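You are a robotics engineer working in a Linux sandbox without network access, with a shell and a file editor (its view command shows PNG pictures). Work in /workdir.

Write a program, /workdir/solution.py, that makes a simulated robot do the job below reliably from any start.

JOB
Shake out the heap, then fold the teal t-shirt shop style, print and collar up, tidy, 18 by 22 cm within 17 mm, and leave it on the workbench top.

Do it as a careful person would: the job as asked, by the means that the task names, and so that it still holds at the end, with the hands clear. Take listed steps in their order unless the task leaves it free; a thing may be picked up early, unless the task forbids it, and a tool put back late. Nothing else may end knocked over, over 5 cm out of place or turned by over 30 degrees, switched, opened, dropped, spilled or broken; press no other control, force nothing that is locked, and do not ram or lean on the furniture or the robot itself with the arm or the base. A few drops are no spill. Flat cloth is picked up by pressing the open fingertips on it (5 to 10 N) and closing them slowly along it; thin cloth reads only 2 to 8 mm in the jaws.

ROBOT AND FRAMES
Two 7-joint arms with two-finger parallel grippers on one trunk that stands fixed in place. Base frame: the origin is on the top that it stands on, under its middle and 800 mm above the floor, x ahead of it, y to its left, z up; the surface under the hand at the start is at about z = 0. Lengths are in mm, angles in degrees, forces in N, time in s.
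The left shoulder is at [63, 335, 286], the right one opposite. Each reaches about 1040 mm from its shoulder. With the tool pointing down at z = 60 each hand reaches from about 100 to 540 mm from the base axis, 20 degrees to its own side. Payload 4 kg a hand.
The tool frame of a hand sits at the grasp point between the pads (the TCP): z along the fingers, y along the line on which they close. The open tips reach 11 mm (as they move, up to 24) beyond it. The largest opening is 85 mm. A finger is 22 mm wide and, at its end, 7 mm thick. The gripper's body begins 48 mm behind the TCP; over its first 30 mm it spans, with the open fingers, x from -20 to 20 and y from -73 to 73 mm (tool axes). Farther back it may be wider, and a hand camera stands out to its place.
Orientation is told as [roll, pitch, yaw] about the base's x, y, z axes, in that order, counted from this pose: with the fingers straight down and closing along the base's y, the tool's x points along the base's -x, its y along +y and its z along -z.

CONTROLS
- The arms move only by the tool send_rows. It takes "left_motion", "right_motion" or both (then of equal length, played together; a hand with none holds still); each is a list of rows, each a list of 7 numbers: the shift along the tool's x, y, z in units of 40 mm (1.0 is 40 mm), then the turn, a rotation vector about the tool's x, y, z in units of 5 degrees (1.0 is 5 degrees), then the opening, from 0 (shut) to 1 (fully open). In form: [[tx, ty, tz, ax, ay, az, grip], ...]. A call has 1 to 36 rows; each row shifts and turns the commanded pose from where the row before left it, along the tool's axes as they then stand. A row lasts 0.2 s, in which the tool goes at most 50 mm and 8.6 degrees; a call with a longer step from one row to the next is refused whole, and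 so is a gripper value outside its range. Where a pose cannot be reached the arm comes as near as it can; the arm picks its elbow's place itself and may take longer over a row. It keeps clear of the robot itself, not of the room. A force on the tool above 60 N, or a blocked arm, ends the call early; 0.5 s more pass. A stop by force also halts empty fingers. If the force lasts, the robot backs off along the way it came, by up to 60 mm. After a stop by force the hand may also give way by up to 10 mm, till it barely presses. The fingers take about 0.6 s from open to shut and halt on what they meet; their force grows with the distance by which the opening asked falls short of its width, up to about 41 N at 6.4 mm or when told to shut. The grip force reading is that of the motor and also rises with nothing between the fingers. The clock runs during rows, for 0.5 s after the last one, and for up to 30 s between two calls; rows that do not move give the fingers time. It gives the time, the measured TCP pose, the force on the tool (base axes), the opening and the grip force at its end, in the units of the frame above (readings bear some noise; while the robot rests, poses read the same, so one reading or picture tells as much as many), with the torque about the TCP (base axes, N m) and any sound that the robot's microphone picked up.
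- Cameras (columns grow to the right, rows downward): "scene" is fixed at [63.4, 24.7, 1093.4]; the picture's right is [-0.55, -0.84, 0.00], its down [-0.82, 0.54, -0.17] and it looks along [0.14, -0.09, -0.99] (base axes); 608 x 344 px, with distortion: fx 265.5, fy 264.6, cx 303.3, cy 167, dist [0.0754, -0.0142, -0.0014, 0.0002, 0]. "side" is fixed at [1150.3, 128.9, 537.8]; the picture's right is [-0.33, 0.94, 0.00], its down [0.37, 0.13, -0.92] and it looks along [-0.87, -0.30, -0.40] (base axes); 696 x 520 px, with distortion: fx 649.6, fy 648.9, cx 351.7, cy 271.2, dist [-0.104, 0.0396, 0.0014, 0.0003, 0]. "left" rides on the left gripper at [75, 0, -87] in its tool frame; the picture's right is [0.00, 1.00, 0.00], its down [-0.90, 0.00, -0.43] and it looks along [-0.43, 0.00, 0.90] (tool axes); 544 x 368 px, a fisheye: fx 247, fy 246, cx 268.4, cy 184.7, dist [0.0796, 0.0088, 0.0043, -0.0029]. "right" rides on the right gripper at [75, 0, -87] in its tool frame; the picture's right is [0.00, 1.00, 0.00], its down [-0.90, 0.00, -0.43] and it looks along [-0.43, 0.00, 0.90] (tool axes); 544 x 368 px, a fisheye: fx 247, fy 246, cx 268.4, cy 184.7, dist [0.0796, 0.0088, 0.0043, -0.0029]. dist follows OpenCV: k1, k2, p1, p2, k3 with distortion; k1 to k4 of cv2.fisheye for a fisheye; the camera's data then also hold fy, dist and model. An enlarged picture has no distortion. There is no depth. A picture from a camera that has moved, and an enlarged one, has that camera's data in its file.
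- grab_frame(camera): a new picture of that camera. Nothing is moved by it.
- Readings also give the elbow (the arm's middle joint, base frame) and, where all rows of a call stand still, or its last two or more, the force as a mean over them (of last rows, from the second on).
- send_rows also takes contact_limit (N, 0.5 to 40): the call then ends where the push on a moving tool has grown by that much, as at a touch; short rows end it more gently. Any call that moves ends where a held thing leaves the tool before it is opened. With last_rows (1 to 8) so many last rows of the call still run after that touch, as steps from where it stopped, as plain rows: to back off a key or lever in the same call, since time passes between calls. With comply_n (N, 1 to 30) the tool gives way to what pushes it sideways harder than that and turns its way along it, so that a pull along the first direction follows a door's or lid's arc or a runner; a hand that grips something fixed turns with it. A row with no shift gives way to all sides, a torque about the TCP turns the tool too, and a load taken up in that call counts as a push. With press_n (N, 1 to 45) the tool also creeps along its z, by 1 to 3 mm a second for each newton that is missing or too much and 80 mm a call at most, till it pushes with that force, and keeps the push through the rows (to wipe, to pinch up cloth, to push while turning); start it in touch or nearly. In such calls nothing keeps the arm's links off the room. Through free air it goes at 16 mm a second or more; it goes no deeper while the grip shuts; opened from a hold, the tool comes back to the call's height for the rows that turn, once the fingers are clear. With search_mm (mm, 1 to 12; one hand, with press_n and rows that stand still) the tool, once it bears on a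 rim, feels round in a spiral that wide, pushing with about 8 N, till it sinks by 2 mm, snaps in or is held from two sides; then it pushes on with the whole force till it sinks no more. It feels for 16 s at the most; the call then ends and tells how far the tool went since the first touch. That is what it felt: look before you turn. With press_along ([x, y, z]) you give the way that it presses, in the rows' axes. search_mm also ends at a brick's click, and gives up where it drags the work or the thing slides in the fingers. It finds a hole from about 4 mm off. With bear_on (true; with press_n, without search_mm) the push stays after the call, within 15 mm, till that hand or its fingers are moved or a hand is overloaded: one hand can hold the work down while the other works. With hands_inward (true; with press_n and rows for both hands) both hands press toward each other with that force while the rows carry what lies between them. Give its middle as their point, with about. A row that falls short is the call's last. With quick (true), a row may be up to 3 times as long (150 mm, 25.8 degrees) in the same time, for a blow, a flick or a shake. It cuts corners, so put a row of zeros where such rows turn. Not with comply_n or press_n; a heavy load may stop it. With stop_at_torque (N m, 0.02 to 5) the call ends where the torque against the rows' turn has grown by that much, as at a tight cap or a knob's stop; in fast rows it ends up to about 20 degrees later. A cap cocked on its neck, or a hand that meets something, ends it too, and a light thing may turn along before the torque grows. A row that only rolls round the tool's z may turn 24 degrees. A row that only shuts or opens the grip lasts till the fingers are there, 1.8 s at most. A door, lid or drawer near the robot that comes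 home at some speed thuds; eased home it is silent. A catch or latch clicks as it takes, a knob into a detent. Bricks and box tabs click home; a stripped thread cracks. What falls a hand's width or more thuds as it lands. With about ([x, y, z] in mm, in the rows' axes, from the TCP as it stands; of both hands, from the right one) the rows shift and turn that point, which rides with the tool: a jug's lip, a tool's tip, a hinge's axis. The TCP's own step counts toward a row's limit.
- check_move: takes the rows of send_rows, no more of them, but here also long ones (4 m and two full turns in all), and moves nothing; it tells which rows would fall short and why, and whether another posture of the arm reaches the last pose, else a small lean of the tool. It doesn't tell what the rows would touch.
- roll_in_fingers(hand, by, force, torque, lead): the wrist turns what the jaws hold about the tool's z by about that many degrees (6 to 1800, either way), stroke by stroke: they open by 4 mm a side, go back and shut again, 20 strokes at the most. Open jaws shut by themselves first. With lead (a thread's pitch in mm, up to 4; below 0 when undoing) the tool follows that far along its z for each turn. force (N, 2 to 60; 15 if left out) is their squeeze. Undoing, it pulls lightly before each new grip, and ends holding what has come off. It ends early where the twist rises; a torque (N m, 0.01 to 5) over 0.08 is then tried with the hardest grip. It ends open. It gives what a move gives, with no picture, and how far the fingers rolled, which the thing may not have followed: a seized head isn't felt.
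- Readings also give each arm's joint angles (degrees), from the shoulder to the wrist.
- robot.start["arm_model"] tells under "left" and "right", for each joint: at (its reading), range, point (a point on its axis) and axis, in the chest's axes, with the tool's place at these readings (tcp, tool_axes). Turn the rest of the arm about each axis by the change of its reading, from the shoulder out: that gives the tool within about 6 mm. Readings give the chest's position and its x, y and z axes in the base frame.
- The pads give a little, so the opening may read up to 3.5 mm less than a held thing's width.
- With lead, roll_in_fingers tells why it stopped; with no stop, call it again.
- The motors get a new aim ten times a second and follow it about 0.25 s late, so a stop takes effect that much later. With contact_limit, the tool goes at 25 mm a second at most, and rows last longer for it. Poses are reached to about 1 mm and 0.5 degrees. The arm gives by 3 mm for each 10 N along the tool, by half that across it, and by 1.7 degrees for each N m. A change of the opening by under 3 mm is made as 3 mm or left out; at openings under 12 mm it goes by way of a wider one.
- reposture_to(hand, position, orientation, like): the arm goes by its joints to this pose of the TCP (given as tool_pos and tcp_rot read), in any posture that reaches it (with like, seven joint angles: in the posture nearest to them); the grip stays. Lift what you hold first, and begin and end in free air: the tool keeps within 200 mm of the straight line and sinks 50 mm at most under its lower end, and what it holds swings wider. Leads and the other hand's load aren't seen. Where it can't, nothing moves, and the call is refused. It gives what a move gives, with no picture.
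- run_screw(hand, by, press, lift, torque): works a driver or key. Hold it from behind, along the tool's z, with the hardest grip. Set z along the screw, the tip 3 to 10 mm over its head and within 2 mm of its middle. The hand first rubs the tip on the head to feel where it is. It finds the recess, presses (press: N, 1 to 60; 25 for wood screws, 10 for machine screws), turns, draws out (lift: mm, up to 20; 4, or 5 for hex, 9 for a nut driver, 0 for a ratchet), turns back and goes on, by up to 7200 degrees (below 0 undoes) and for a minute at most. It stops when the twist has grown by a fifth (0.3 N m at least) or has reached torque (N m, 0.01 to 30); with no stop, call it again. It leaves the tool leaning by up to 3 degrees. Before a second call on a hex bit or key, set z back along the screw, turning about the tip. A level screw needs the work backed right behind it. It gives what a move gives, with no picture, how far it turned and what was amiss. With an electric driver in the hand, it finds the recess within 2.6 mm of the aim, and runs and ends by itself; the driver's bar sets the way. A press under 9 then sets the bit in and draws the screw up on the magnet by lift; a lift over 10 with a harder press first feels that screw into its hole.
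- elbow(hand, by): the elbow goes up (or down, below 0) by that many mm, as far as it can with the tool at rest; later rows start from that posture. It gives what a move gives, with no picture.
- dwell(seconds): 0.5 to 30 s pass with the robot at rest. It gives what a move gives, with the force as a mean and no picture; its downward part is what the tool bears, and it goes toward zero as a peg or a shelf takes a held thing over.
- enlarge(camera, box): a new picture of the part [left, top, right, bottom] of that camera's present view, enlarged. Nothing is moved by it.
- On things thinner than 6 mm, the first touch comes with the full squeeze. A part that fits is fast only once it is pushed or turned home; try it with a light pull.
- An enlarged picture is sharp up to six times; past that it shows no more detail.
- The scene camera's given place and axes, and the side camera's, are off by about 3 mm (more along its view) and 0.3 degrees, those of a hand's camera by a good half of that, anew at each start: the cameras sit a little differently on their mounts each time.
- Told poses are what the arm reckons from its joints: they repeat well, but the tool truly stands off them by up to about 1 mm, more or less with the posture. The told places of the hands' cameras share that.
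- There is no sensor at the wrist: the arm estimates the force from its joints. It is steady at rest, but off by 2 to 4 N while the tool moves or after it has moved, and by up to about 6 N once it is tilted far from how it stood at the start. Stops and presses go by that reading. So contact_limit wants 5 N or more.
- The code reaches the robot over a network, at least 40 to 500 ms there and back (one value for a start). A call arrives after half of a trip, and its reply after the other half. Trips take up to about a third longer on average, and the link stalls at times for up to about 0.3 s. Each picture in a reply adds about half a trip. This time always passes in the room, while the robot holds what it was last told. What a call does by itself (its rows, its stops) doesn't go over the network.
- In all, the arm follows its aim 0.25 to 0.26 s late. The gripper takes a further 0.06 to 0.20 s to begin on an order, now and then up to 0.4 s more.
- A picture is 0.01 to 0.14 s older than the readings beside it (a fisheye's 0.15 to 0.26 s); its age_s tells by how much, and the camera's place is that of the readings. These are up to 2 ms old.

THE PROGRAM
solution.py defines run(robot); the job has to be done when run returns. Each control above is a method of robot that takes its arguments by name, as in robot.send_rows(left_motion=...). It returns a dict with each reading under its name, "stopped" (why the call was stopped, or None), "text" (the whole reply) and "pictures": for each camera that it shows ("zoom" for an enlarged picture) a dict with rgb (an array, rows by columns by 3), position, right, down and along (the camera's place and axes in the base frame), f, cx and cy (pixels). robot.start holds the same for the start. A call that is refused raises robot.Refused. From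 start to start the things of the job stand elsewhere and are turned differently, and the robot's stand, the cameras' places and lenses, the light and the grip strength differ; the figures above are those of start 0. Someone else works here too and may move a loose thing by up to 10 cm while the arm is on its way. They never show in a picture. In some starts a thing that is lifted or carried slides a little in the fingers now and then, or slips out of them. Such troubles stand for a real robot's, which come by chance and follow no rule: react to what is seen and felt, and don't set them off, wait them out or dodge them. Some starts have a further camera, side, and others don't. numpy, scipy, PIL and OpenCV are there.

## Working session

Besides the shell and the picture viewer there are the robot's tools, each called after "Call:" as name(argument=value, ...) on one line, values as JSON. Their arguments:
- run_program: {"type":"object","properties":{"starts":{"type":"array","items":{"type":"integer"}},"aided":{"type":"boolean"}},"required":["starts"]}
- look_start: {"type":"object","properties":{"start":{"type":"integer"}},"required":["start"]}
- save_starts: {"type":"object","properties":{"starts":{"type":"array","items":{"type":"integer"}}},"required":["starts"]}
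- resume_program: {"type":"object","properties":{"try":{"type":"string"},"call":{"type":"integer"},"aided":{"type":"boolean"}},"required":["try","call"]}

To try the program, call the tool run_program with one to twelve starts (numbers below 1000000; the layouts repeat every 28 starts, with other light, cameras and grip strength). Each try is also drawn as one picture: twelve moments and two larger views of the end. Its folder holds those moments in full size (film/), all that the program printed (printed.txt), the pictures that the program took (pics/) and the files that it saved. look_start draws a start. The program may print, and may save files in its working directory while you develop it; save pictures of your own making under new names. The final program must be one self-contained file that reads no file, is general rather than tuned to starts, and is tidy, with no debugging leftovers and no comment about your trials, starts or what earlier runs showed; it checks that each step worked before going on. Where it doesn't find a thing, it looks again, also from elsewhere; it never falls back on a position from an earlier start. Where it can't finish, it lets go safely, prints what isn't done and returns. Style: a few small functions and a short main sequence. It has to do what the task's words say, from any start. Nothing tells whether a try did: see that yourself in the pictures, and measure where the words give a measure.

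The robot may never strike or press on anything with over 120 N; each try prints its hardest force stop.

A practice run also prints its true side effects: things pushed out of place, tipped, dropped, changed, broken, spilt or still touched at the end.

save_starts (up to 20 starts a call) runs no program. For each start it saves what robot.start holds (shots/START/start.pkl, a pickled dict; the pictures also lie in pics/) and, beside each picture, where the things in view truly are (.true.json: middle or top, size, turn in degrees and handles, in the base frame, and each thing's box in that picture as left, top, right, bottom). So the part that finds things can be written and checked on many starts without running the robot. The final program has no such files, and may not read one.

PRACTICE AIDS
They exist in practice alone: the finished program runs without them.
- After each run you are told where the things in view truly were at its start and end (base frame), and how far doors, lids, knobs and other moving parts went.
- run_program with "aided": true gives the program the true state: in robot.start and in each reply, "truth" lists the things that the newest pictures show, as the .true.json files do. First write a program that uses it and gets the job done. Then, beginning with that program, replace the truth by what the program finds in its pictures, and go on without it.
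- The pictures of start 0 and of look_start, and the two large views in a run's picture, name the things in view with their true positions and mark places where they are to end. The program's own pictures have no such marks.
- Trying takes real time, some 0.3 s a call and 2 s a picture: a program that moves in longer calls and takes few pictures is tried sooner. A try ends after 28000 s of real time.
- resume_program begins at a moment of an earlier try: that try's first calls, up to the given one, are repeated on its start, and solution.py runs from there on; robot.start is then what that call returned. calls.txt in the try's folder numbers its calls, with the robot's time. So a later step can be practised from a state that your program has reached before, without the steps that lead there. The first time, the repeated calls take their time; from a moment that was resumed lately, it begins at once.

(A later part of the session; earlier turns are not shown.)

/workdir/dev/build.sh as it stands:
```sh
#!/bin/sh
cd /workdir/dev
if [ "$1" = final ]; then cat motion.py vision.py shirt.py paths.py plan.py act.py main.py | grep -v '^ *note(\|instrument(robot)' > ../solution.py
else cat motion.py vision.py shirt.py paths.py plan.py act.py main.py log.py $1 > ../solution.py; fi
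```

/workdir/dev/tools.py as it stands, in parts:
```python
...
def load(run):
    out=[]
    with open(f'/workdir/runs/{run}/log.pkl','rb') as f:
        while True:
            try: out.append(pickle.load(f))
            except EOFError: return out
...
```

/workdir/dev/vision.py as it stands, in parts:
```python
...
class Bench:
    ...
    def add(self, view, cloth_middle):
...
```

```bash
cd /workdir && cat dev/log.py dev/x9.py dev/x10.py dev/mock.py dev/lg.sh
```

```text
import pickle, time
LOG = None
class Logged:
    def __init__(s, robot):
        s.r = robot; s.start = robot.start; s.Refused = robot.Refused; s.t0 = time.time(); s.n = 0; s.k = 0; s.truth = None; s.t = 0
        s.f = open('log.pkl', 'wb'); pickle.dump(('start', {}, dict(robot.start)), s.f); s.txt = open('log.txt', 'w')
    def say(s, *a): print(*a, file=s.txt, flush=True)
    def __getattr__(s, name):
        def call(**kw):
            try:
                r = getattr(s.r, name)(**kw)
            except s.Refused as e:
                s.say('REFUSED', name, kw.get('hand'), np.round(kw.get('position', 0)), e); raise
            s.n += 1; s.t = r.get('time_s') or s.t
            pickle.dump((name, kw, dict(r)), s.f); s.f.flush()
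            line = f"#{s.n} {name} t={r.get('time_s')} real={time.time()-s.t0:.0f} " + ' '.join(f'{k}={len(v) if "motion" in k else np.round(v).astype(int).tolist() if isinstance(v, list) else v}' for k, v in kw.items() if k != 'orientation')
            if r.get('stopped'): line += f" STOP={r['stopped'][:100]}"
            for h in ('left', 'right'):
                if h + '_tool_pos' in r and (h + '_motion' in kw or kw.get('hand') == h):
                    line += f"\n     {h[0]} p={r[h+'_tool_pos']} r={[round(x) for x in r[h+'_tcp_rot']]} F={r[h+'_force']} w={r[h+'_gripper_width']} g={r[h+'_grip_force']} q={[round(x) for x in r[h+'_joint angles']]}"
            extra = [l for l in r.get('text', '').split('\n') if not l.startswith(('left_', 'right_', 'chest', 'time_s', 'stopped in')) and 'joints allow' not in l]
            if extra and name not in ('grab_frame', 'enlarge'): line += '\n     ' + ' | '.join(extra)[:300]
            for t in r.get('truth', []):
                if 'shirt' in t['name']: s.truth = t
            s.say(line)
            return r
        return call
def note(text, sight=None, frame=None):
    if LOG is None: return
    LOG.say(f'NOTE #{LOG.n} t={LOG.t}', text)
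    if sight is not None:
        LOG.k += 1
        if LOG.truth:
            t = LOG.truth; c = np.array(t['corners'])[:, :2]
            LOG.say(f"TRUTH open={t.get('lies_open')} top={t['top_z']} size={norm(c - np.roll(c, 1, 0)).round()[:2]}", {k: v for k, v in t.items() if k not in ('name', 'box', 'corners', 'lies_open', 'top_z')})
        pickle.dump((text, sight.view.pictures, sight.grid.origin + 510, frame, LOG.truth, LOG.n), open(f'sight{LOG.k:02d}.pkl', 'wb'))
def snap(worker, hand, rad=90):
    p = LOG.start['pictures'].get('side') or SIDE_CAM.setdefault('p', None) or SIDE_CAM.__setitem__('p', LOG.grab_frame(camera='side')['pictures']['side']) or SIDE_CAM['p']
    P = worker.arms.now(hand)[:3] - UP * (rad - 90); (u, v), r = project(p, P), p['f'] * rad / ((P - p['position']) @ p['along']); H, W = p['rgb'].shape[:2]
    if r < u < W - r and r < v < H - r:
        LOG.enlarge(camera='side', box=[float(x) for x in (max(0, u - 1.3 * r), v - r, min(W, u + 1.3 * r), v + r)])
SIDE_CAM = {}
def instrument(robot):
    global LOG
    LOG = Logged(robot)
    init = Sight.__init__
    def keep(s, view, middle): init(s, view, middle); s.view = view
    Sight.__init__ = keep
    def logged(cls, name):
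        f = getattr(cls, name)
        def g(*a, **k):
            t = time.process_time(); r = f(*a, **k); LOG.say('PLAN', name, str(r).replace('\n', ' ')[:60], f'{time.process_time() - t:.1f}s'); return r
        setattr(cls, name, g)
    np.set_printoptions(precision=0, suppress=True)
    for n in ('strip', 'fold_places'): logged(Planner, n)
    if 'variant' in globals(): variant(robot)
    return LOG
IDS = {0: (549, -244), 1: (169, -573), 2: (123, -67), 3: (582, -325), 4: (496, -242), 5: (586, -296), 6: (77, 850), 7: (511, -254), 8: (39, 843), 9: (47, 808), 10: (481, -174), 11: (519, -224), 12: (614, -310), 13: (580, -326), 14: (164, -96), 15: (419, -230), 16: (368, 545), 17: (46, 836), 18: (528, -258), 19: (513, -303), 20: (586, -309), 21: (52, 805), 22: (488, -166), 23: (423, -245), 24: (408, -227), 25: (64, 812), 26: (531, -237), 27: (441, -222)}
def start_id(robot):
    c = [t for t in robot.start['truth'] if 'shirt' in t['name']][0]['centre'][:2]
    return min(IDS, key=lambda s: norm(np.subtract(IDS[s], c)))
def variant(robot):
    global TIME_LIMIT
    TIME_LIMIT = 800
def variant(robot):
    global TIME_LIMIT, is_tidy
    TIME_LIMIT = 850
    redo = [{3: 3, 7: 3, 14: 3, 23: 2, 0: 1}.get(start_id(robot))]
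    plain = is_tidy
    def is_tidy(sight, frame, made):
        if made == redo[0]:
            redo.append(0)
            if len(redo) == 3: redo[0] = None
            return False
        return plain(sight, frame, made)
from tools import *
import time
src=open('solution.py').read(); exec(src)
def bench_frame(s):
    T=[t for f in glob.glob(f'/workdir/shots/{s}/pics/*.true.json') for t in json.load(open(f))['things']]
    b=[t for t in T if t['name']=='workbench top'][0]; sh=[t for t in T if 'shirt' in t['name']][0]
    o=np.array(b['top'][:2]); U=toward(b['yaw'])
    if (np.array(sh['centre'][:2])-o)@U>0: U=-U
    return o,U,across(U),sh
class Mock:
    class Refused(Exception): pass
    def __init__(s,n):
        s.start=pickle.load(open(f'/workdir/shots/{n}/start.pkl','rb')); s.o,s.U,s.V,sh=bench_frame(n)
        s.a=Arms(s); s.st={h:list(s.a.tool(h)) for h in HANDS}; s.w={h:85. for h in HANDS}; s.t=0; s.j7={h:s.start[h+'_joint angles'][6] for h in HANDS}
        s.cloth=np.array(sh['centre'][:2])+np.array([r*toward(a) for a,r in zip(range(0,360,40),(90,95,100,90,125,90,100,95,110))]); s.print=None
        s.tex=np.full((500,1000,3),70,np.uint8); R=lambda u0,v0,u1,v1,c:cv2.rectangle(s.tex,s.px(u0,v0),s.px(u1,v1),c,-1)
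        R(-980,-362,980,220,(200,190,170))
        R(-1000,222,1000,480,(150,150,150))
        for v in range(222,480,24): R(-1000,v,1000,v+10,(40,40,40))
        for b in ((-745,-65,-660,10),(-770,90,-685,160),(-980,-90,-800,220),(45,90,160,230),(525,15,980,170),(550,-90,980,-35)): R(*b,(60,60,120))
        for p,r in ((s.a.shoulder['left'],50),(s.a.shoulder['right'],50),(np.zeros(2),55)): cv2.circle(s.tex,s.q(p),int(r/2),(120,120,130),-1)
        s.trace=[]; s.worst=0; s.start['truth']=[sh]
    def px(s,u,v): return (int(u/2+500),int(250-v/2))
    def q(s,p): d=np.asarray(p)[:2]-s.o; return s.px(d@s.U,d@s.V)
    def read(s,stopped=None):
        r={'time_s':round(s.t,1),'stopped':stopped,'text':''}
        for h,(p,A) in s.st.items():
            tip=p+TIP*A[:,2]; lean=unit(A[:2,2])*between(A[:,2],-UP); L,st=arm_links(s.a.shoulder[h],tip,lean); e=L[2]
            up=Rotation.from_rotvec([-lean[1],lean[0],0],degrees=True).as_matrix()@A
            j=s.a.wrist_sign[h]*(s.a.bearing(h,p)+180-heading(-up[:,0])); s.j7[h]+=wrap(j-s.j7[h])
            if st>15 or abs(s.j7[h])>172: s.say.add(f'{h[0]} strain {st:.0f} j7 {s.j7[h]:.0f} z {tip[2]:.0f}')
            r.update({h+'_tool_pos':p.round(1).tolist(),h+'_tcp_rot':Rotation.from_matrix(A@DOWN).as_euler('xyz',degrees=True).tolist(),h+'_gripper_width':max(s.w[h],3),h+'_grip_force':0,h+'_force':[0,0,0],h+'_elbow':e.tolist(),h+'_joint angles':[0]*6+[s.j7[h]]})
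        return r
    say=set()
    def clash(s):
        L=[]; C=[]
        for h,(p,A) in s.st.items():
            tip=p+TIP*A[:,2]; l,st=arm_links(s.a.shoulder[h],tip,unit(A[:2,2])*between(A[:,2],-UP)); L.append(l); C.append(np.array([p+A@[0,0,-87],p+A@[80,0,-87]])); s.low['strain']=max(s.low.get('strain',0),st); lean=unit(A[:2,2])*between(A[:,2],-UP); lo,hi=s.a.yaw_range(h,l,lean); yaw=heading(-(Rotation.from_rotvec([-lean[1],lean[0],0],degrees=True).as_matrix()@A)[:,0]); s.low['j7']=max(s.low.get('j7',0),abs(wrap(yaw-(lo+hi)/2))+150-(hi-lo)/2)
        for k,v in (('arm',apart(*L)),('mast',min(apart(l,MAST) for l in L)),('cam',min(apart(C[0],L[1]),apart(C[1],L[0]),apart(*C))),('post',min(apart(c,q) for c in C for q in (MAST,*[np.array([at(x,0),x]) for x in s.a.shoulder.values()])))): s.low[k]=min(s.low.get(k,999),v)
    low={}
    def send_rows(s,contact_limit=None,quick=False,press_n=None,**k):
        n=len(next(iter(k.values()))); assert n<=36; s.t+=0.7
        for i in range(n):
            s.t+=0.2
            for key,rows in k.items():
                h=key.split('_')[0]; r=np.array(rows[i]); p,A=s.st[h]; f=3 if quick else 1
                assert norm(r[:3])*40<=50*f and norm(r[3:6])*5<=8.6*f and 0<=r[6]<=1,(r,i,n)
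                s.st[h]=[p+A@r[:3]*40,A@Rotation.from_rotvec(r[3:6]*5,degrees=True).as_matrix()]; s.w[h]=r[6]*85
                tip=s.st[h][0]+TIP*s.st[h][1][:,2]
                if s.w[h]<5 or press_n: s.trace.append((h,tip))
                if key==list(k)[-1]: s.clash()
                if contact_limit and (tip[2]<0 or (tip[2]>100 and i>3)): return s.read('touch')
        return s.read()
    def reposture_to(s,hand,position,orientation,like):
        s.st[hand]=[np.array(position),Rotation.from_euler('xyz',orientation,degrees=True).as_matrix()@DOWN]; s.j7[hand]=like[6]; s.t+=2; return s.read()
    def elbow(s,**k): return s.read()
    def picture(s): 
        t=s.tex.copy(); cv2.fillPoly(t,[np.array([s.q(p) for p in s.cloth])],(30,100,100))
        if s.print is not None: cv2.circle(t,s.q(s.print),30,(220,220,200),-1)
        return t
    def enlarge(s,**k): return {}
    def grab_frame(s,camera):
        p=dict(s.start['pictures'][camera]); H,W=p['rgb'].shape[:2]
        if camera in HANDS:
            t,A=s.st[camera]; p.update(position=t+A@[75,0,-87],right=A@[0,1,0],down=A@unit([-.9,0,-.43]),along=A@unit([-.43,0,.9]))
        v,u=np.mgrid[:H,:W]; x,y=(u-p['cx'])/p['f'],(v-p['cy'])/p['f']; r=np.hypot(x,y)+1e-9
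        if camera in HANDS:
            th=np.linspace(0,1.5,200); k=np.tan(np.interp(r,th*np.polyval([*p['dist'][::-1],1],th**2),th))/r; x,y=x*k,y*k
        else: p['dist']=[0]*5
        d=x[...,None]*p['right']+y[...,None]*p['down']+p['along']; P=np.array(p['position'])+d*((4-p['position'][2])/np.minimum(d[...,2],-1e-3))[...,None]
        D=P[...,:2]-s.o; p['rgb']=cv2.remap(s.picture(),(D@s.U/2+500).astype('f4'),(250-D@s.V/2).astype('f4'),cv2.INTER_LINEAR,borderValue=(70,70,70))
        return {'pictures':{camera:p}}
ims=[]; rng=np.random.default_rng(int(os.environ.get('SEED',0))); os.makedirs(f'/tmp/mock/{os.getpid()}',exist_ok=True); os.chdir(f'/tmp/mock/{os.getpid()}')
def shot(M,text):
    im=M.picture()[...,::-1].copy()
    for h,p in M.trace: cv2.circle(im,M.q(p),2+int(p[2]/80),(0,0,255) if h=='left' else (255,0,0),1)
    M.trace=[]; im=im[110:460,120:820].copy(); cv2.putText(im,text,(5,35),0,1.2,(0,255,255),3); ims.append(im)
    print(' ',text,sorted(M.say)[:2],{k:round(float(v)) for k,v in M.low.items()}); M.say.clear(); M.low.clear()
for n in map(int,sys.argv[1:]):
    exec(src); M=Mock(n); last={}
    def hook(cls,name,after,before=None):
        f=getattr(cls,name)
        def g(*a,**k):
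            if before: before(*a[1:],**k)
            r=f(*a,**k); after(r,*a[1:],**k); return r
        setattr(cls,name,g)
    hook(Planner,'strip',lambda r,*a:last.update(strip=r[1]))
    def tip(r,*a): M.print=None; M.cloth=place(last['strip'],[(0,12),(-25,-20),(-70,-250),(-70,-380),(0,-445),(70,-380),(70,-250),(25,-20)]); shot(M,f'{n} tip')
    hook(Worker,'shake_out',tip)
    def laid(r,spots,paths,frame,stretch=False,**k):
        grips=paths[:,-1,:2]; was=M.print is not None; M.print=None
        if stretch:
            P=np.clip(RIM,-999,[999,-100])+(0,120); M.cloth=place(frame,P)
            if int(os.environ.get('UP',0)): M.print=place(frame,np.array([[0.,-78]]))[0]
        else:
            e=rng.uniform(-4,4); frame=np.append(place(frame,[(-7.5*e+rng.uniform(-6,6),rng.uniform(-6,8))])[0],frame[2]+e)
            M.cloth=place(frame,OUTLINE); last['lo'],last['hi']=np.array([-999.,-999]),np.array([999.,999]); last['frame']=frame
        shot(M,'lay')
    hook(Worker,'lay',laid)
    def folded(r,paths):
        last['frame'][:2]+=paths[0][1,:2]-paths[0][0,:2]
        s,e=within(last['frame'],paths[0][[1,-1],:2])
        if abs(s[0]-e[0])>50: last['hi' if s[0]>0 else 'lo'][0]=(s[0]+e[0]-np.sign(s[0])*9)/2; M.cloth=place(last['frame'],np.clip(RIM,last['lo'],last['hi'])); shot(M,'side')
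        else:
            shot(M,'top'); M.cloth=place(last['frame'],np.clip(RIM,last['lo'],[last['hi'][0],-200])); M.print=place(last['frame'],[(0,-280)])[0]
    hook(Worker,'fold',folded)
    t0=time.time(); k=len(ims); run(M); print(f'\n{n}: sim {M.t:.0f} cpu {time.time()-t0:.0f}')
    if os.environ.get('V'): print(''.join(l[:170].rstrip()+'\n' for l in open('log.txt') if l.startswith(('NOTE','PLAN')) and 'body' not in l and (os.environ['V']=='2' or ' grip ' not in l)))
    ims=ims[:k+10]; ims+=[np.zeros_like(ims[0])]*(-len(ims)%5)
montage(ims,'/workdir/v/'+os.environ.get('OUT','a')+'.png',5,340)
#!/bin/sh
# compact log: lg.sh RUN STARTS...
r=$1; shift
for s in "$@"; do echo == $s; grep 'NOTE\|REFUSED\|STOP=\|leant' runs/${r}_start$s/log.txt | grep -v ' grip \|option\|sleeve hand\|as much as was asked\| body \| end$' | sed 's/NOTE //; s/ folding -//; s/  */ /g; s/\. / /g; s/\.\]/]/g' | cut -c1-150 | uniq; done
```

```bash
cd /workdir && sh dev/build.sh x9.py && rm -f v/a.png v/b.png && (V=1 python3 dev/mock.py 0 4 2 > /tmp/ma.txt 2>&1 & OUT=b V=1 python3 dev/mock.py 16 6 9 > /tmp/mb.txt 2>&1; wait); grep -v "PLAN\|area\|rect" /tmp/ma.txt | cut -c1-150; grep -v "PLAN\|area\|rect" /tmp/mb.txt | cut -c1-150
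```

```text
  0 tip [] {'strain': 18, 'j7': 105, 'arm': 320, 'mast': 263, 'cam': 236, 'post': 227}
  lay [] {'strain': 1, 'j7': 118, 'arm': 171, 'mast': 129, 'cam': 154, 'post': 137}
  lay [] {'strain': 0, 'j7': 117, 'arm': 174, 'mast': 176, 'cam': 120, 'post': 172}
  side [] {'strain': 0, 'j7': 119, 'arm': 252, 'mast': 256, 'cam': 200, 'post': 277}
  side [] {'strain': 6, 'j7': 107, 'arm': 163, 'mast': 142, 'cam': 118, 'post': 104}
  top [] {'strain': 0, 'j7': 124, 'arm': 129, 'mast': 150, 'cam': 139, 'post': 129}
Folded to 178 by 221 mm.

0: sim 180 cpu 62
NOTE #12 t=9.8 sleeve hand 196 128 best place [224.   0.  22.] 90
NOTE #27 t=40.0 chosen [ 200. -336.  120.] costs [87, 90, 422, 454]
NOTE #46 t=71.2 option 1 reach 0 lay 68 folding 90 goal [224.   0.  22.]
NOTE #46 t=71.2 option -1 reach 169 lay 182 folding 134 goal [200. -24.  30.]
NOTE #46 t=71.2 chosen [224.   0.  22.] costs [159]
NOTE #67 t=107.4 fold cost 124 own 37 via [[[203, -114], [268, -114], [34, -114]], [[129, -394], [194, -394], [94, -394]]]
NOTE #67 t=107.4 fold cost 124 own 37 via [[[203, -114], [268, -114], [34, -114]], [[129, -394], [194, -394], [94, -394]]]
NOTE #81 t=130.3 fold cost 14 own 14 via [[[-221, -116], [-221, -116], [26, -116]], [[-128, -399], [-128, -399], [-54, -399]]]
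NOTE #96 t=153.9 fold cost 31 own 37 via [[[-66, -33], [-66, -33], [-66, -414]], [[69, -28], [69, -28], [69, -419]]]

  4 tip ['r strain 0 j7 173 z 266'] {'strain': 0, 'j7': 108, 'arm': 305, 'mast': 166, 'cam': 236, 'post': 89}
  lay [] {'strain': 0, 'j7': 105, 'arm': 180, 'mast': 158, 'cam': 132, 'post': 98}
  lay [] {'strain': 0, 'j7': 150, 'arm': 170, 'mast': 135, 'cam': 140, 'post': 126}
  side [] {'strain': 0, 'j7': 110, 'arm': 266, 'mast': 233, 'cam': 216, 'post': 234}
  side [] {'strain': 6, 'j7': 106, 'arm': 236, 'mast': 160, 'cam': 207, 'post': 161}
  top ['l strain 26 j7 -101 z -0', 'l strain 27 j7 -101 z 18'] {'strain': 29, 'j7': 144, 'arm': 183, 'mast': 161, 'cam': 107, 'post': 158}
Folded to 171 by 221 mm.

4: sim 178 cpu 55
NOTE #12 t=9.8 sleeve hand 240 304 best place [ 440. -312. -135.] 189
NOTE #27 t=40.2 chosen [440. -72. -45.] costs [395, 458, 182, 193]
NOTE #47 t=72.5 option 1 reach 174 lay 135 folding 218 goal [176.   0.  30.]
NOTE #47 t=72.5 option -1 reach 4 lay 61 folding 287 goal [ 464. -312. -135.]
NOTE #47 t=72.5 chosen [ 464. -312. -135.] costs [527]
NOTE #66 t=106.3 fold cost 377 own 185 via [[[-130, -403], [-195, -403], [-93, -403]], [[-221, -116], [-286, -116], [-16, -116]]]
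NOTE #66 t=106.3 fold cost 377 own 185 via [[[-130, -403], [-195, -403], [-93, -403]], [[-221, -116], [-286, -116], [-16, -116]]]
NOTE #80 t=129.2 fold cost 16 own 16 via [[[129, -392], [129, -392], [67, -392]], [[221, -115], [221, -115], [-12, -115]]]
NOTE #94 t=152.1 fold cost 166 own 164 via [[[-71, -30], [-71, -30], [-71, -417]], [[65, -36], [65, -36], [65, -411]]]

  2 tip [] {'strain': 2, 'j7': 140, 'arm': 241, 'mast': 164, 'cam': 165, 'post': 162}
  lay [] {'strain': 1, 'j7': 115, 'arm': 165, 'mast': 168, 'cam': 114, 'post': 101}
  lay ['l strain 22 j7 -79 z 252'] {'strain': 28, 'j7': 113, 'arm': 173, 'mast': 176, 'cam': 115, 'post': 172}
  side [] {'strain': 11, 'j7': 119, 'arm': 122, 'mast': 94, 'cam': 73, 'post': 51}
  side [] {'strain': 0, 'j7': 127, 'arm': 259, 'mast': 251, 'cam': 207, 'post': 262}
  top [] {'strain': 0, 'j7': 124, 'arm': 133, 'mast': 168, 'cam': 139, 'post': 111}
Folded to 169 by 221 mm.

2: sim 186 cpu 64
NOTE #18 t=14.7 sleeve hand 184 150 best place [248.   0. 165.] 72
NOTE #35 t=46.5 chosen [224. 312.  45.] costs [114, 124, 299, 347]
NOTE #55 t=78.0 option 1 reach 0 lay 85 folding 100 goal [224.   0. 158.]
NOTE #55 t=78.0 option -1 reach 104 lay 80 folding 136 goal [464. 336. -45.]
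NOTE #55 t=78.0 chosen [224.   0. 158.] costs [185]
NOTE #75 t=113.1 fold cost 124 own 50 via [[[130, -397], [130, -397], [43, -397]], [[223, -115], [223, -115], [-36, -115]]]
NOTE #75 t=113.1 fold cost 124 own 50 via [[[130, -397], [130, -397], [43, -397]], [[223, -115], [223, -115], [-36, -115]]]
NOTE #90 t=137.9 fold cost 77 own 17 via [[[-128, -400], [-128, -400], [-47, -400]], [[-182, -112], [-182, -112], [-8, -112]]]
NOTE #104 t=160.2 fold cost 31 own 35 via [[[-69, -31], [-69, -31], [-69, -416]], [[69, -31], [69, -31], [69, -416]]]

  16 tip [] {'strain': 0, 'j7': 122, 'arm': 134, 'mast': 273, 'cam': 80, 'post': 347}
  lay [] {'strain': 0, 'j7': 120, 'arm': 195, 'mast': 127, 'cam': 198, 'post': 151}
  lay [] {'strain': 14, 'j7': 132, 'arm': 129, 'mast': 227, 'cam': 114, 'post': 174}
  side [] {'strain': 0, 'j7': 130, 'arm': 169, 'mast': 133, 'cam': 98, 'post': 83}
  side [] {'strain': 0, 'j7': 130, 'arm': 260, 'mast': 251, 'cam': 202, 'post': 258}
  top [] {'strain': 0, 'j7': 121, 'arm': 124, 'mast': 189, 'cam': 132, 'post': 123}
Folded to 171 by 220 mm.

16: sim 177 cpu 61
NOTE #12 t=9.8 sleeve hand 285 247 best place [ 368.   72. -180.] 113
NOTE #28 t=39.1 chosen [200. 312.  60.] costs [106, 117, 545, 606]
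NOTE #47 t=70.3 option 1 reach 0 lay 126 folding 84 goal [296.  48. 172.]
NOTE #47 t=70.3 option -1 reach 174 lay 158 folding 150 goal [272.  48. 165.]
NOTE #47 t=70.3 chosen [296.  48. 172.] costs [210]
NOTE #68 t=106.1 fold cost 89 own 34 via [[[129, -392], [129, -392], [44, -392]], [[222, -114], [222, -114], [-35, -114]]]
NOTE #68 t=106.1 fold cost 89 own 34 via [[[129, -392], [129, -392], [44, -392]], [[222, -114], [222, -114], [-35, -114]]]
NOTE #83 t=130.3 fold cost 68 own 8 via [[[-128, -395], [-128, -395], [-53, -395]], [[-180, -113], [-180, -113], [-15, -113]]]
NOTE #97 t=152.4 fold cost 40 own 41 via [[[-70, -34], [-70, -34], [-70, -413]], [[66, -27], [66, -27], [66, -420]]]

  6 tip [] {'strain': 7, 'j7': 111, 'arm': 290, 'mast': 294, 'cam': 236, 'post': 262}
  lay [] {'strain': 0, 'j7': 131, 'arm': 190, 'mast': 212, 'cam': 190, 'post': 187}
  lay [] {'strain': 18, 'j7': 150, 'arm': 161, 'mast': 121, 'cam': 129, 'post': 120}
  side [] {'strain': 10, 'j7': 119, 'arm': 118, 'mast': 108, 'cam': 88, 'post': 52}
  side [] {'strain': 1, 'j7': 131, 'arm': 234, 'mast': 255, 'cam': 128, 'post': 209}
  top [] {'strain': 7, 'j7': 111, 'arm': 154, 'mast': 159, 'cam': 81, 'post': 146}
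Folded to 171 by 220 mm.

6: sim 179 cpu 51
NOTE #11 t=9.8 sleeve hand 1851 1329 best place [ 272. -192. -165.] 1102
NOTE #28 t=39.6 chosen [ 80. 432. 128.] costs [802, 869]
NOTE #47 t=71.2 option 1 reach 56 lay 213 folding 1129 goal [ 296. -192. -165.]
NOTE #47 t=71.2 option -1 reach 2042 lay 262 folding 1538 goal [176.   0. 158.]
NOTE #47 t=71.2 chosen [ 296. -192. -165.] costs [1398]
NOTE #67 t=107.7 fold cost 913 own 269 via [[[129, -398], [129, -398], [44, -398]], [[182, -115], [182, -115], [5, -115]]]
NOTE #67 t=107.7 fold cost 913 own 269 via [[[129, -398], [129, -398], [44, -398]], [[182, -115], [182, -115], [5, -115]]]
NOTE #82 t=131.9 fold cost 327 own 171 via [[[-128, -397], [-128, -397], [-52, -397]], [[-181, -113], [-181, -113], [-13, -113]]]
NOTE #96 t=154.2 fold cost 85 own 84 via [[[-65, -30], [-65, -30], [-65, -417]], [[69, -28], [69, -28], [69, -419]]]

  9 tip ['l strain 20 j7 -31 z 310'] {'strain': 21, 'j7': 150, 'arm': 219, 'mast': 251, 'cam': 204, 'post': 251}
  lay [] {'strain': 0, 'j7': 135, 'arm': 190, 'mast': 212, 'cam': 190, 'post': 187}
  lay ['l strain 39 j7 -51 z 370'] {'strain': 40, 'j7': 149, 'arm': 154, 'mast': 114, 'cam': 139, 'post': 112}
  side ['r strain 17 j7 10 z 18', 'r strain 17 j7 16 z -1'] {'strain': 20, 'j7': 123, 'arm': 111, 'mast': 111, 'cam': 81, 'post': 82}
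  side [] {'strain': 0, 'j7': 136, 'arm': 213, 'mast': 234, 'cam': 119, 'post': 209}
  top [] {'strain': 0, 'j7': 121, 'arm': 105, 'mast': 122, 'cam': 107, 'post': 82}
Folded to 171 by 220 mm.

9: sim 181 cpu 59
NOTE #12 t=9.8 sleeve hand 2136 1422 best place [ 296. -240. -165.] 1120
NOTE #29 t=39.6 chosen [ 80. 432. 128.] costs [848, 905]
NOTE #48 t=71.2 option 1 reach 59 lay 308 folding 1128 goal [ 296. -216. -165.]
NOTE #48 t=71.2 option -1 reach 2028 lay 359 folding 1676 goal [176.   0. 150.]
NOTE #48 t=71.2 chosen [ 296. -216. -165.] costs [1495]
NOTE #68 t=107.5 fold cost 784 own 296 via [[[130, -394], [195, -394], [93, -394]], [[183, -114], [248, -114], [54, -114]]]
NOTE #68 t=107.5 fold cost 784 own 296 via [[[130, -394], [195, -394], [93, -394]], [[183, -114], [248, -114], [54, -114]]]
NOTE #84 t=132.8 fold cost 80 own 29 via [[[-129, -401], [-129, -401], [-65, -401]], [[-200, -116], [-200, -116], [-6, -116]]]
NOTE #98 t=155.5 fold cost 81 own 111 via [[[69, -27], [69, -27], [69, -420]], [[-66, -38], [-66, -38], [-66, -409]]]
```

```bash
cd /workdir && cat dev/t39.py; python3 dev/t39.py 014; python3 dev/t39.py 015; cat dev/t41.py; python3 dev/t41.py 014;  python3 dev/t41.py 015
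```

```text
from sights import *
for run in sys.argv[1:]:
  for d in sorted(glob.glob(f'runs/{run}_start*')):
    for f in sorted(glob.glob(f'{d}/sight*.pkl')):
        text=pickle.load(open(f,'rb'))[0]
        if 'made 3' not in text: continue
        s,v,text,frame,truth,n=sight_of(f); dd=np.ptp(s.bounds(frame),axis=0)
        print(d[9:],n,dd.round(),f'fill {s.area/dd.prod():.2f} slant {s.collar_slant(frame):.0f} off {s.print_area() and s.print_offset(frame):.0f} print {s.print_area()}', *((within(frame,np.array(truth['neck'])).round(),truth['neck'][2],'top',truth['top_z']) if truth else ()), text[-5:])
start13 118 [191. 226.] fill 0.92 slant 0 off 10 print 6168 [  15. -212.] 2.0 top 34.0  24.]
start15 111 [175. 215.] fill 0.94 slant 3 off 5 print 7192 [  -7. -197.] 2.0 top 35.0 224.]
start16 132 [190. 214.] fill 0.92 slant 3 off 21 print 5248 [ -10. -200.] 3.0 top 50.0 184.]
start18 132 [187. 219.] fill 0.90 slant 2 off 7 print 6760 [   1. -195.] 2.0 top 35.0 229.]
start19 111 [188. 218.] fill 0.88 slant 5 off 8 print 5872 [ -26. -198.] 4.0 top 36.0  21.]
start2 116 [174. 296.] fill 0.85 slant 2 off 0 print 0 [ 47. -68.] 42.0 top 93.0 185.]
start20 127 [181. 227.] fill 0.93 slant 1 off 9 print 7228 [  -6. -214.] 2.0 top 38.0  24.]
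start22 128 [182. 225.] fill 0.92 slant 0 off 17 print 6880 [   8. -204.] 2.0 top 36.0  34.]
start4 131 [188. 221.] fill 0.90 slant 2 off 17 print 6760 [   3. -205.] 2.0 top 37.0 231.]
start6 117 [193. 226.] fill 0.92 slant 4 off 16 print 7320 [   2. -208.] 2.0 top 36.0 194.]
start8 135 [192. 210.] fill 0.89 slant 19 off 4 print 6652 [  -7. -181.] 28.0 top 46.0 192.]
start10 112 [167. 221.] fill 0.93 slant 8 off 5 print 7404 [  18. -198.] 2.0 top 37.0  True
start21 300 [195. 207.] fill 0.83 slant 15 off 13 print 6816 [ -23. -190.] 5.0 top 45.0 False
start25 303 [191. 216.] fill 0.92 slant 5 off 4 print 5116 [   2. -199.] 2.0 top 41.0  True
start28 222 [183. 228.] fill 0.92 slant 3 off 10 print 6528 [   5. -210.] 2.0 top 36.0  True
start31 111 [182. 214.] fill 0.92 slant 6 off 10 print 7644 [  -2. -200.] 2.0 top 44.0 False
start31 244 [190. 223.] fill 0.88 slant 3 off 2 print 7652 [  -1. -205.] 2.0 top 38.0  True
start34 126 [193. 225.] fill 0.89 slant 1 off 9 print 6476 [  -9. -209.] 2.0 top 39.0  True
start35 332 [183. 226.] fill 0.91 slant 4 off 1 print 7260 [   7. -205.] 2.0 top 37.0 False
start36 113 [181. 209.] fill 0.89 slant 11 off 2 print 5848 [ -11. -189.] 20.0 top 58.0  True
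start42 113 [188. 220.] fill 0.92 slant 10 off 1 print 6900 [   3. -197.] 2.0 top 40.0 False
start44 132 [177. 221.] fill 0.95 slant 3 off 8 print 6140 [   0. -203.] 2.0 top 42.0  True
start9 134 [186. 219.] fill 0.90 slant 7 off 2 print 6472 [ -23. -200.] 3.0 top 38.0  True
# leans in the top fold, relative to its direction
from sights import *
for run in sys.argv[1:]:
  for d in sorted(glob.glob(f'runs/{run}_start*')):
    L=load(d[5:])
    for f in sorted(glob.glob(f'{d}/sight*.pkl')):
        text,_,_,frame,truth,n=pickle.load(open(f,'rb'))
        if 'made 3' not in text or not truth: continue
        k=max(i for i in range(n) if L[i][0]=='send_rows' and len(L[i][1].get('left_motion',[]))==9 and L[i][2].get('left_gripper_width',99)<15)
        e=max(i for i in range(k,n) if L[i][0]=='send_rows' and L[i][2]['left_gripper_width']<15)
        fwd=-toward(frame[2]+90); out=''
        for h in HANDS:
            for i in (k,e):
                r=L[i][2]; A=Rotation.from_euler('xyz',r[h+'_tcp_rot'],degrees=True).as_matrix()@DOWN; lean=unit(A[:2,2])*between(A[:,2],-UP)
                out+=f" {lean@fwd:4.0f},{lean@across(fwd):4.0f} sw{wrap(heading(A[:2,1])-heading(fwd),180):4.0f}"
            out+=f" w{r[h+'_gripper_width']:4.1f} |"
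        print(d[5:].replace('_start',':').ljust(7),out,'neck',truth['neck'][2],'top',truth['top_z'])
014:13      1,  13 sw  -2   15,  -1 sw  -2 w 3.6 |   -0,   0 sw  -2    0,   0 sw  -2 w 4.0 | neck 2.0 top 34.0
014:15     -0,  28 sw   0    5,  28 sw  -1 w 2.7 |   -3, -14 sw -10   -0,   0 sw -10 w 3.0 | neck 2.0 top 35.0
014:16    -12,  20 sw  -1   -0,   0 sw  -4 w 4.0 |   13,  -6 sw  -3   29, -10 sw  -1 w 1.6 | neck 3.0 top 50.0
014:18      1,  32 sw  -3    6,  28 sw  -4 w 4.4 |   -1, -11 sw  -2    0,   0 sw  -3 w 2.0 | neck 2.0 top 35.0
014:19      0,  11 sw  -1   15,  -1 sw  -1 w 1.9 |   -0, -14 sw  -1    0,   0 sw  -1 w 3.5 | neck 4.0 top 36.0
014:2       0,   0 sw -27    0,   0 sw -27 w 2.8 |   -3,   4 sw  35   -3,   4 sw  35 w43.5 | neck 42.0 top 93.0
014:20      0,  14 sw  -1   15,  -2 sw  -1 w 4.0 |   -0,   0 sw  -1    0,   0 sw  -1 w 3.6 | neck 2.0 top 38.0
014:22      3,   6 sw -21   15,  -4 sw -22 w 4.3 |    3, -17 sw   9    0,  -0 sw   8 w 2.0 | neck 2.0 top 36.0
014:4       1,  31 sw  -1    7,  27 sw  -3 w 3.6 |   -0,  -7 sw  -2   -0,  -0 sw  -1 w 3.1 | neck 2.0 top 37.0
014:6     -12,  29 sw   3  -12,  29 sw   3 w 3.1 |   14,  -6 sw -10   14,  -6 sw -10 w 5.2 | neck 2.0 top 36.0
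014:8      -0,  32 sw   1  -13,  29 sw   4 w 2.8 |   -0,  10 sw   0   14,  -5 sw   1 w 3.2 | neck 28.0 top 46.0
015:10     -0,  24 sw   1    3,  28 sw  -0 w 2.7 |   -0, -21 sw   1   -0,  -0 sw   1 w 3.3 | neck 2.0 top 37.0
015:21    -28,  14 sw   7  -11,  -9 sw   2 w 2.0 |   35,  22 sw  -4   32,   9 sw   1 w 3.2 | neck 5.0 top 45.0
015:25    -13,  15 sw   5    0,   0 sw   4 w 5.0 |   50,  24 sw   5   31,  13 sw  12 w 2.2 | neck 2.0 top 41.0
015:28     20,  -2 sw   1   15,  -1 sw   1 w 3.3 |  -18, -22 sw  -3    0,   0 sw   0 w 3.7 | neck 2.0 top 36.0
015:31     -0,  10 sw   1   15,  -0 sw   2 w 3.5 |    0, -10 sw   2   -0,   0 sw   2 w 3.1 | neck 2.0 top 44.0
015:31      0,  10 sw  -1   15,  -2 sw  -0 w 2.3 |    0,  -7 sw  -1   -0,   0 sw  -1 w 6.6 | neck 2.0 top 38.0
015:34     -3,  31 sw   6  -10,  30 sw   8 w 2.0 |   -6,  13 sw  26   32,   7 sw  28 w 3.6 | neck 2.0 top 39.0
015:35     15,  29 sw  -2   -2,  28 sw   2 w 5.6 |    3,  -0 sw   2    0,   0 sw   2 w 3.2 | neck 2.0 top 37.0
015:36     -0,  -0 sw  11   30,  -3 sw  14 w 4.6 |    0,  -0 sw   1   12,  25 sw  -2 w 2.3 | neck 20.0 top 58.0
015:42     -0,  18 sw   1    0,  -0 sw   1 w 4.8 |    0,  -3 sw   1   15,   1 sw   0 w 2.9 | neck 2.0 top 40.0
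015:44      0,  10 sw   0   -0,   0 sw   0 w 4.0 |   -0, -14 sw   0   29,  -8 sw   3 w 1.9 | neck 2.0 top 42.0
015:9       1,  32 sw  -2   -7,  31 sw   0 w 1.9 |    0,  14 sw  -1    0,  -0 sw  -2 w 2.4 | neck 3.0 top 38.0
```

```bash
cd /workdir && ls shots/17/pics shots/1/pics && python3 - <<'E'
import json,glob
for s in (17,):
    seen=set()
    for f in glob.glob(f'shots/{s}/pics/*.true.json'):
        for t in json.load(open(f))['things']:
            if t['name'] not in seen:
                seen.add(t['name']); print({k:v for k,v in t.items() if k!='box'})
E
cat dev/tools.py; cat dev/t32.py
```

```text
shots/1/pics:
000_left.json
000_left.png
000_left.true.json
000_right.json
000_right.png
000_right.true.json
000_scene.json
000_scene.png
000_scene.true.json
000_side.json
000_side.png
000_side.true.json

shots/17/pics:
000_left.json
000_left.png
000_left.true.json
000_right.json
000_right.png
000_right.true.json
000_scene.json
000_scene.png
000_scene.true.json
000_side.json
000_side.png
000_side.true.json
{'name': 'workbench top', 'top': [225.0, 240.0, 0.0], 'size': [1960.0, 720.0], 'yaw': -90.0}
{'name': 'teal t-shirt', 'centre': [46.0, 836.0, 32.0], 'corners': [[143.0, 787.0, 2.0], [-20.0, 939.0, 3.0], [-53.0, 892.0, 4.0], [87.0, 716.0, 8.0]], 'top_z': 111.0, 'own_corners': [[-34.0, 836.0, 1.0], [39.0, 840.0, 1.0], [90.0, 735.0, 1.0], [-5.0, 916.0, 1.0]], 'lies_open': 0.21, 'neck': [128.0, 809.0, 5.0]}
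{'name': 'parts bin', 'centre': [382.0, 139.0, 38.0], 'size': [105.0, 139.0, 76.0], 'yaw': -92.0, 'tilt': 0, 'foot_top_z': [0.0, 76.0]}
{'name': 'vise handle', 'centre': [514.0, 164.0, 47.0], 'handles': [[514.0, 125.0, 47.0]], 'moves': 'turns', 'axis': [0.0, -1.0, 0.0], 'pivot': [514.0, 335.0, 47.0], 'now': 0.0, 'shut_open': [0.0, 360.0]}
{'name': 'long bolt', 'centre': [505.0, 374.0, 89.0], 'size': [11.0, 13.0, 49.0], 'yaw': -90.0, 'tilt': 0, 'foot_top_z': [64.0, 113.0]}
{'name': 'vise release button', 'centre': [466.0, 277.0, 48.0], 'handles': [[461.0, 277.0, 48.0]], 'moves': 'slides', 'axis': [1.0, 0.0, 0.0], 'now': -0.0, 'shut_open': [0.0, 6.0]}
{'name': 'test block', 'centre': [513.0, 391.0, 43.0], 'size': [62.0, 56.0, 67.0], 'yaw': -90.0, 'tilt': 0, 'foot_top_z': [9.0, 76.0]}
{'name': 'sash bolt', 'centre': [623.0, 894.0, 236.0], 'handles': [[614.0, 893.0, 241.0]], 'moves': 'slides', 'axis': [0.0, 0.0, 1.0], 'now': -0.0, 'shut_open': [0.0, 22.0]}
{'name': 'vise jaw', 'centre': [514.0, 346.0, 33.0], 'handles': [[514.0, 350.0, 58.0]], 'moves': 'slides', 'axis': [0.0, -1.0, 0.0], 'now': 61.6, 'shut_open': [0.0, 97.0]}
{'name': 'short bolt', 'centre': [340.0, 942.0, 70.0], 'size': [11.0, 13.0, 30.0], 'yaw': -82.0, 'tilt': 0, 'foot_top_z': [55.0, 85.0]}
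{'name': 'sash lever', 'centre': [620.0, 920.0, 117.0], 'handles': [[617.0, 917.0, 155.0]], 'moves': 'turns', 'axis': [-1.0, 0.0, 0.0], 'pivot': [625.0, 922.0, 80.0], 'now': -0.0, 'shut_open': [0.0, 80.0]}
{'name': 'medium bolt', 'centre': [364.0, -352.0, 8.0], 'size': [11.0, 13.0, 36.0], 'yaw': -179.0, 'tilt': 86, 'foot_top_z': [-2.0, 17.0]}
import pickle, sys, glob, json, os
sys.path.insert(0,'/workdir/dev')
from mont import montage
import numpy as np, cv2
np.set_printoptions(precision=1, suppress=True, linewidth=170)
def load(run):
    out=[]
    with open(f'/workdir/runs/{run}/log.pkl','rb') as f:
        while True:
            try: out.append(pickle.load(f))
            except EOFError: return out
def pics(run, kind=None):
    return [(i,c,p,r) for i,(n,k,r) in enumerate(load(run)) for c,p in r.get('pictures',{}).items() if kind in (None,c)]
# breakdown of side-fold costs in a frame
import sys; args=sys.argv[1:]; sys.argv=sys.argv[:1]
exec(open('dev/mock.py').read().split("ims=[];")[0].replace("open('solution.py').read()","''.join(open(f'/workdir/dev/{n}.py').read() for n in ('motion','vision','shirt','paths','plan','act'))+'\\ndef note(*a): pass'"))
os.makedirs('/tmp/mock',exist_ok=True); os.chdir('/tmp/mock')
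n=int(args[0]); M=Mock(n); W=Worker(M); W.survey(); [W.bench.add(W.view_of(np.array(t)),W.cloth) for t in ([300.,0],[250.,-200],[250.,200])]; P=W.planner
print(W.arms.shoulder)
def detail(f,fold):
    paths=[place(f,p[[0,1,3,5,6,-1]]) for p in fold]; c=P.folding(f,fold); paths=paths[::(1,-1)[c.argmin()]]
    cost,poses=P.leaning(paths,True); L=[P.posture(h,p) for h,p in zip(HANDS,poses)]
    print(' total',c.round(),'along',cost.round(),'clash',clash(L[0][0],L[1][0]).round())
    for h,p,(l,k) in zip(HANDS,poses,L):
        ll,st=arm_links(W.arms.shoulder[h],p[:,:3],p[:,4:6]); lo,hi=W.arms.yaw_range(h,ll,p[:,4:6])
        print('  ',h,'tip0',p[0,:2].round(),'lean0',p[0,4:6].round(),'cost',k.round(),'strain',st.round(),'tight',P.tight(h,p[:,:3]).round(),'mast',apart(ll,MAST).round(),'twist',np.maximum(lo-p[:,3],p[:,3]-hi).round())
for a in args[1:]:
    f=np.array(eval(a),float); print(f,'cramped',P.cramped(place(f,FLAT)).round())
    for side in (1,-1):
        detail(f,plain_side_fold(side))
        for sx,sy,hy in ((188,-112,-393),(170,-112,-393),(170,-80,-393),(170,-150,-393),(188,-112,-360),(210,-112,-393),(170,-80,-360),(129,-60,-393),(170,-80,-330)):
            print('     ',sx,sy,hy,P.folding(f,side_fold(np.array([(sx,sy),(129,hy)])*(side,1),[side*CREASE]*2)).min().round(),end=';')
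        print()
```

```bash
cd /workdir && rm -f v/a.png && python3 - <<'E'
import cv2, numpy as np
ims=[]
for s in (17,1):
    a=cv2.imread(f'shots/{s}/pics/000_scene.png'); b=cv2.imread(f'shots/{s}/pics/000_side.png')
    a=cv2.resize(a,None,fx=520/a.shape[0],fy=520/a.shape[0],interpolation=cv2.INTER_CUBIC); b=cv2.resize(b,None,fx=520/b.shape[0],fy=520/b.shape[0])
    ims.append(np.hstack([a,b]))
W=max(i.shape[1] for i in ims)
cv2.imwrite('v/a.png',np.vstack([np.pad(i,((0,0),(0,W-i.shape[1]),(0,0))) for i in ims]))
E
```

```text
(no output)
```

View /workdir/v/a.png

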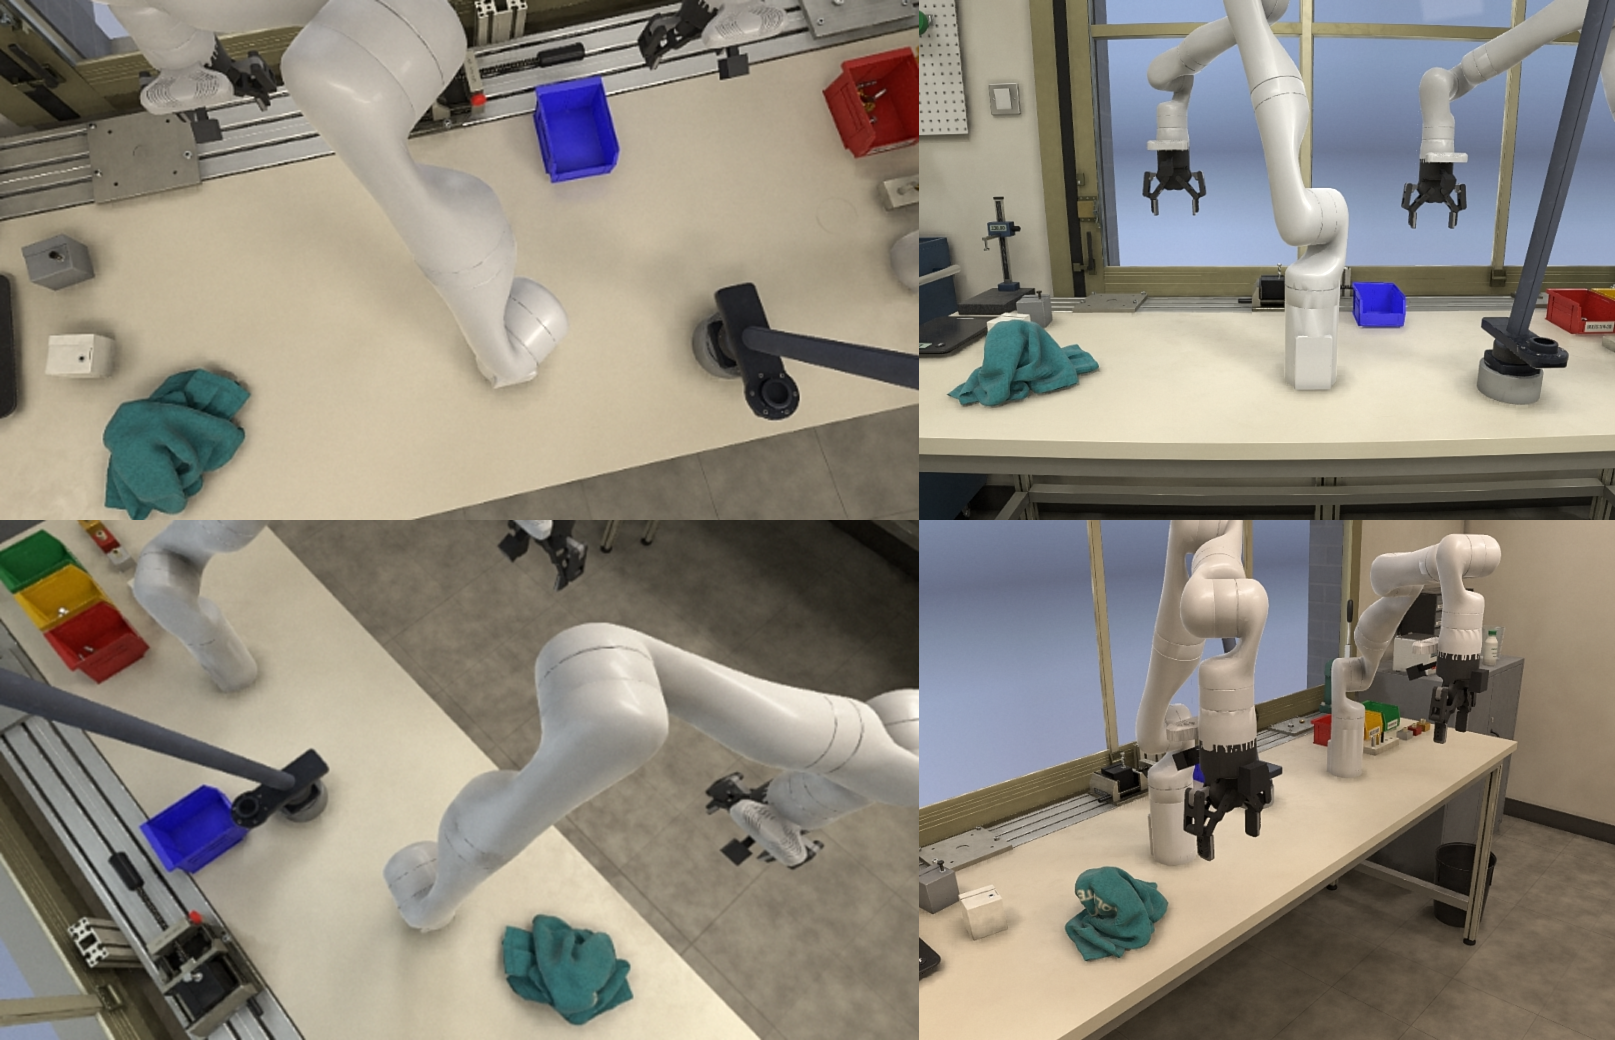

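```bash
cd /workdir && cat dev/close.py | head -30; rm -f v/a.png; python3 dev/close.py 4 170 015_start36:-2:-200 015_start36:-1:-100 014_start8:-2:-200 014_start8:-1:-100 014_start16:-2:-200 014_start16:-1:-100 015_start34:-2:-200 015_start34:-1:-100
```

```text
from sights import *
# args: cols half run:index[:camidx] ... shirt-frame aligned raw view from one hand camera
cols,half=int(sys.argv[1]),float(sys.argv[2]); ims=[]
for a in sys.argv[3:]:
    run,i,*rest=a.split(':'); f=sorted(glob.glob(f'runs/{run}/sight*.pkl'))[int(i)]
    s,v,text,frame,truth,n=sight_of(f); cy=float(rest[0]) if rest else -200; asp=float(rest[1]) if len(rest)>1 else 1
    x,y=np.meshgrid(np.arange(-half,half,1.),np.arange(cy+half*asp,cy-half*asp,-1.)); P=at(place(frame,np.stack([x,y],-1).reshape(-1,2)).reshape(x.shape+(2,)),4)
    im=np.zeros(x.shape+(3,),np.uint8); order=sorted(v.pictures,key=lambda pc:(pc[0].get('model')=='fisheye',cv2.remap(pc[1],project(pc[0],P).astype('f4'),None,0).sum()))
    for p,c in order:
        m=project(p,P).astype('f4'); k=cv2.remap(c,m,None,0)>0; im[k]=cv2.remap(p['rgb'],m,None,cv2.INTER_CUBIC)[k]
    im=np.clip(im[...,::-1]*(125/np.median(im[...,1][is_teal(im)])),0,255).astype(np.uint8).copy()
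    for q in along(OUTLINE,14): cv2.circle(im,(int(q[0]+half),int(cy+half*asp-q[1])),1,(0,0,255),-1)
    for k,q in enumerate(truth['own_corners'] if truth else []):
        w=within(frame,np.array(q)[None])[0]; c=(int(w[0]+half),int(cy+half*asp-w[1])); cv2.circle(im,c,4,(255,0,255),-1); cv2.putText(im,f'{k}:{q[2]:.0f}',(c[0]+5,c[1]),0,0.5,(255,0,255),1)
    cv2.putText(im,f"{run[9:]} #{n}",(4,22),0,0.7,(0,255,255),2); ims.append(im)
montage(ims,'v/a.png',cols,min(1700//cols,int(2*half)))
```

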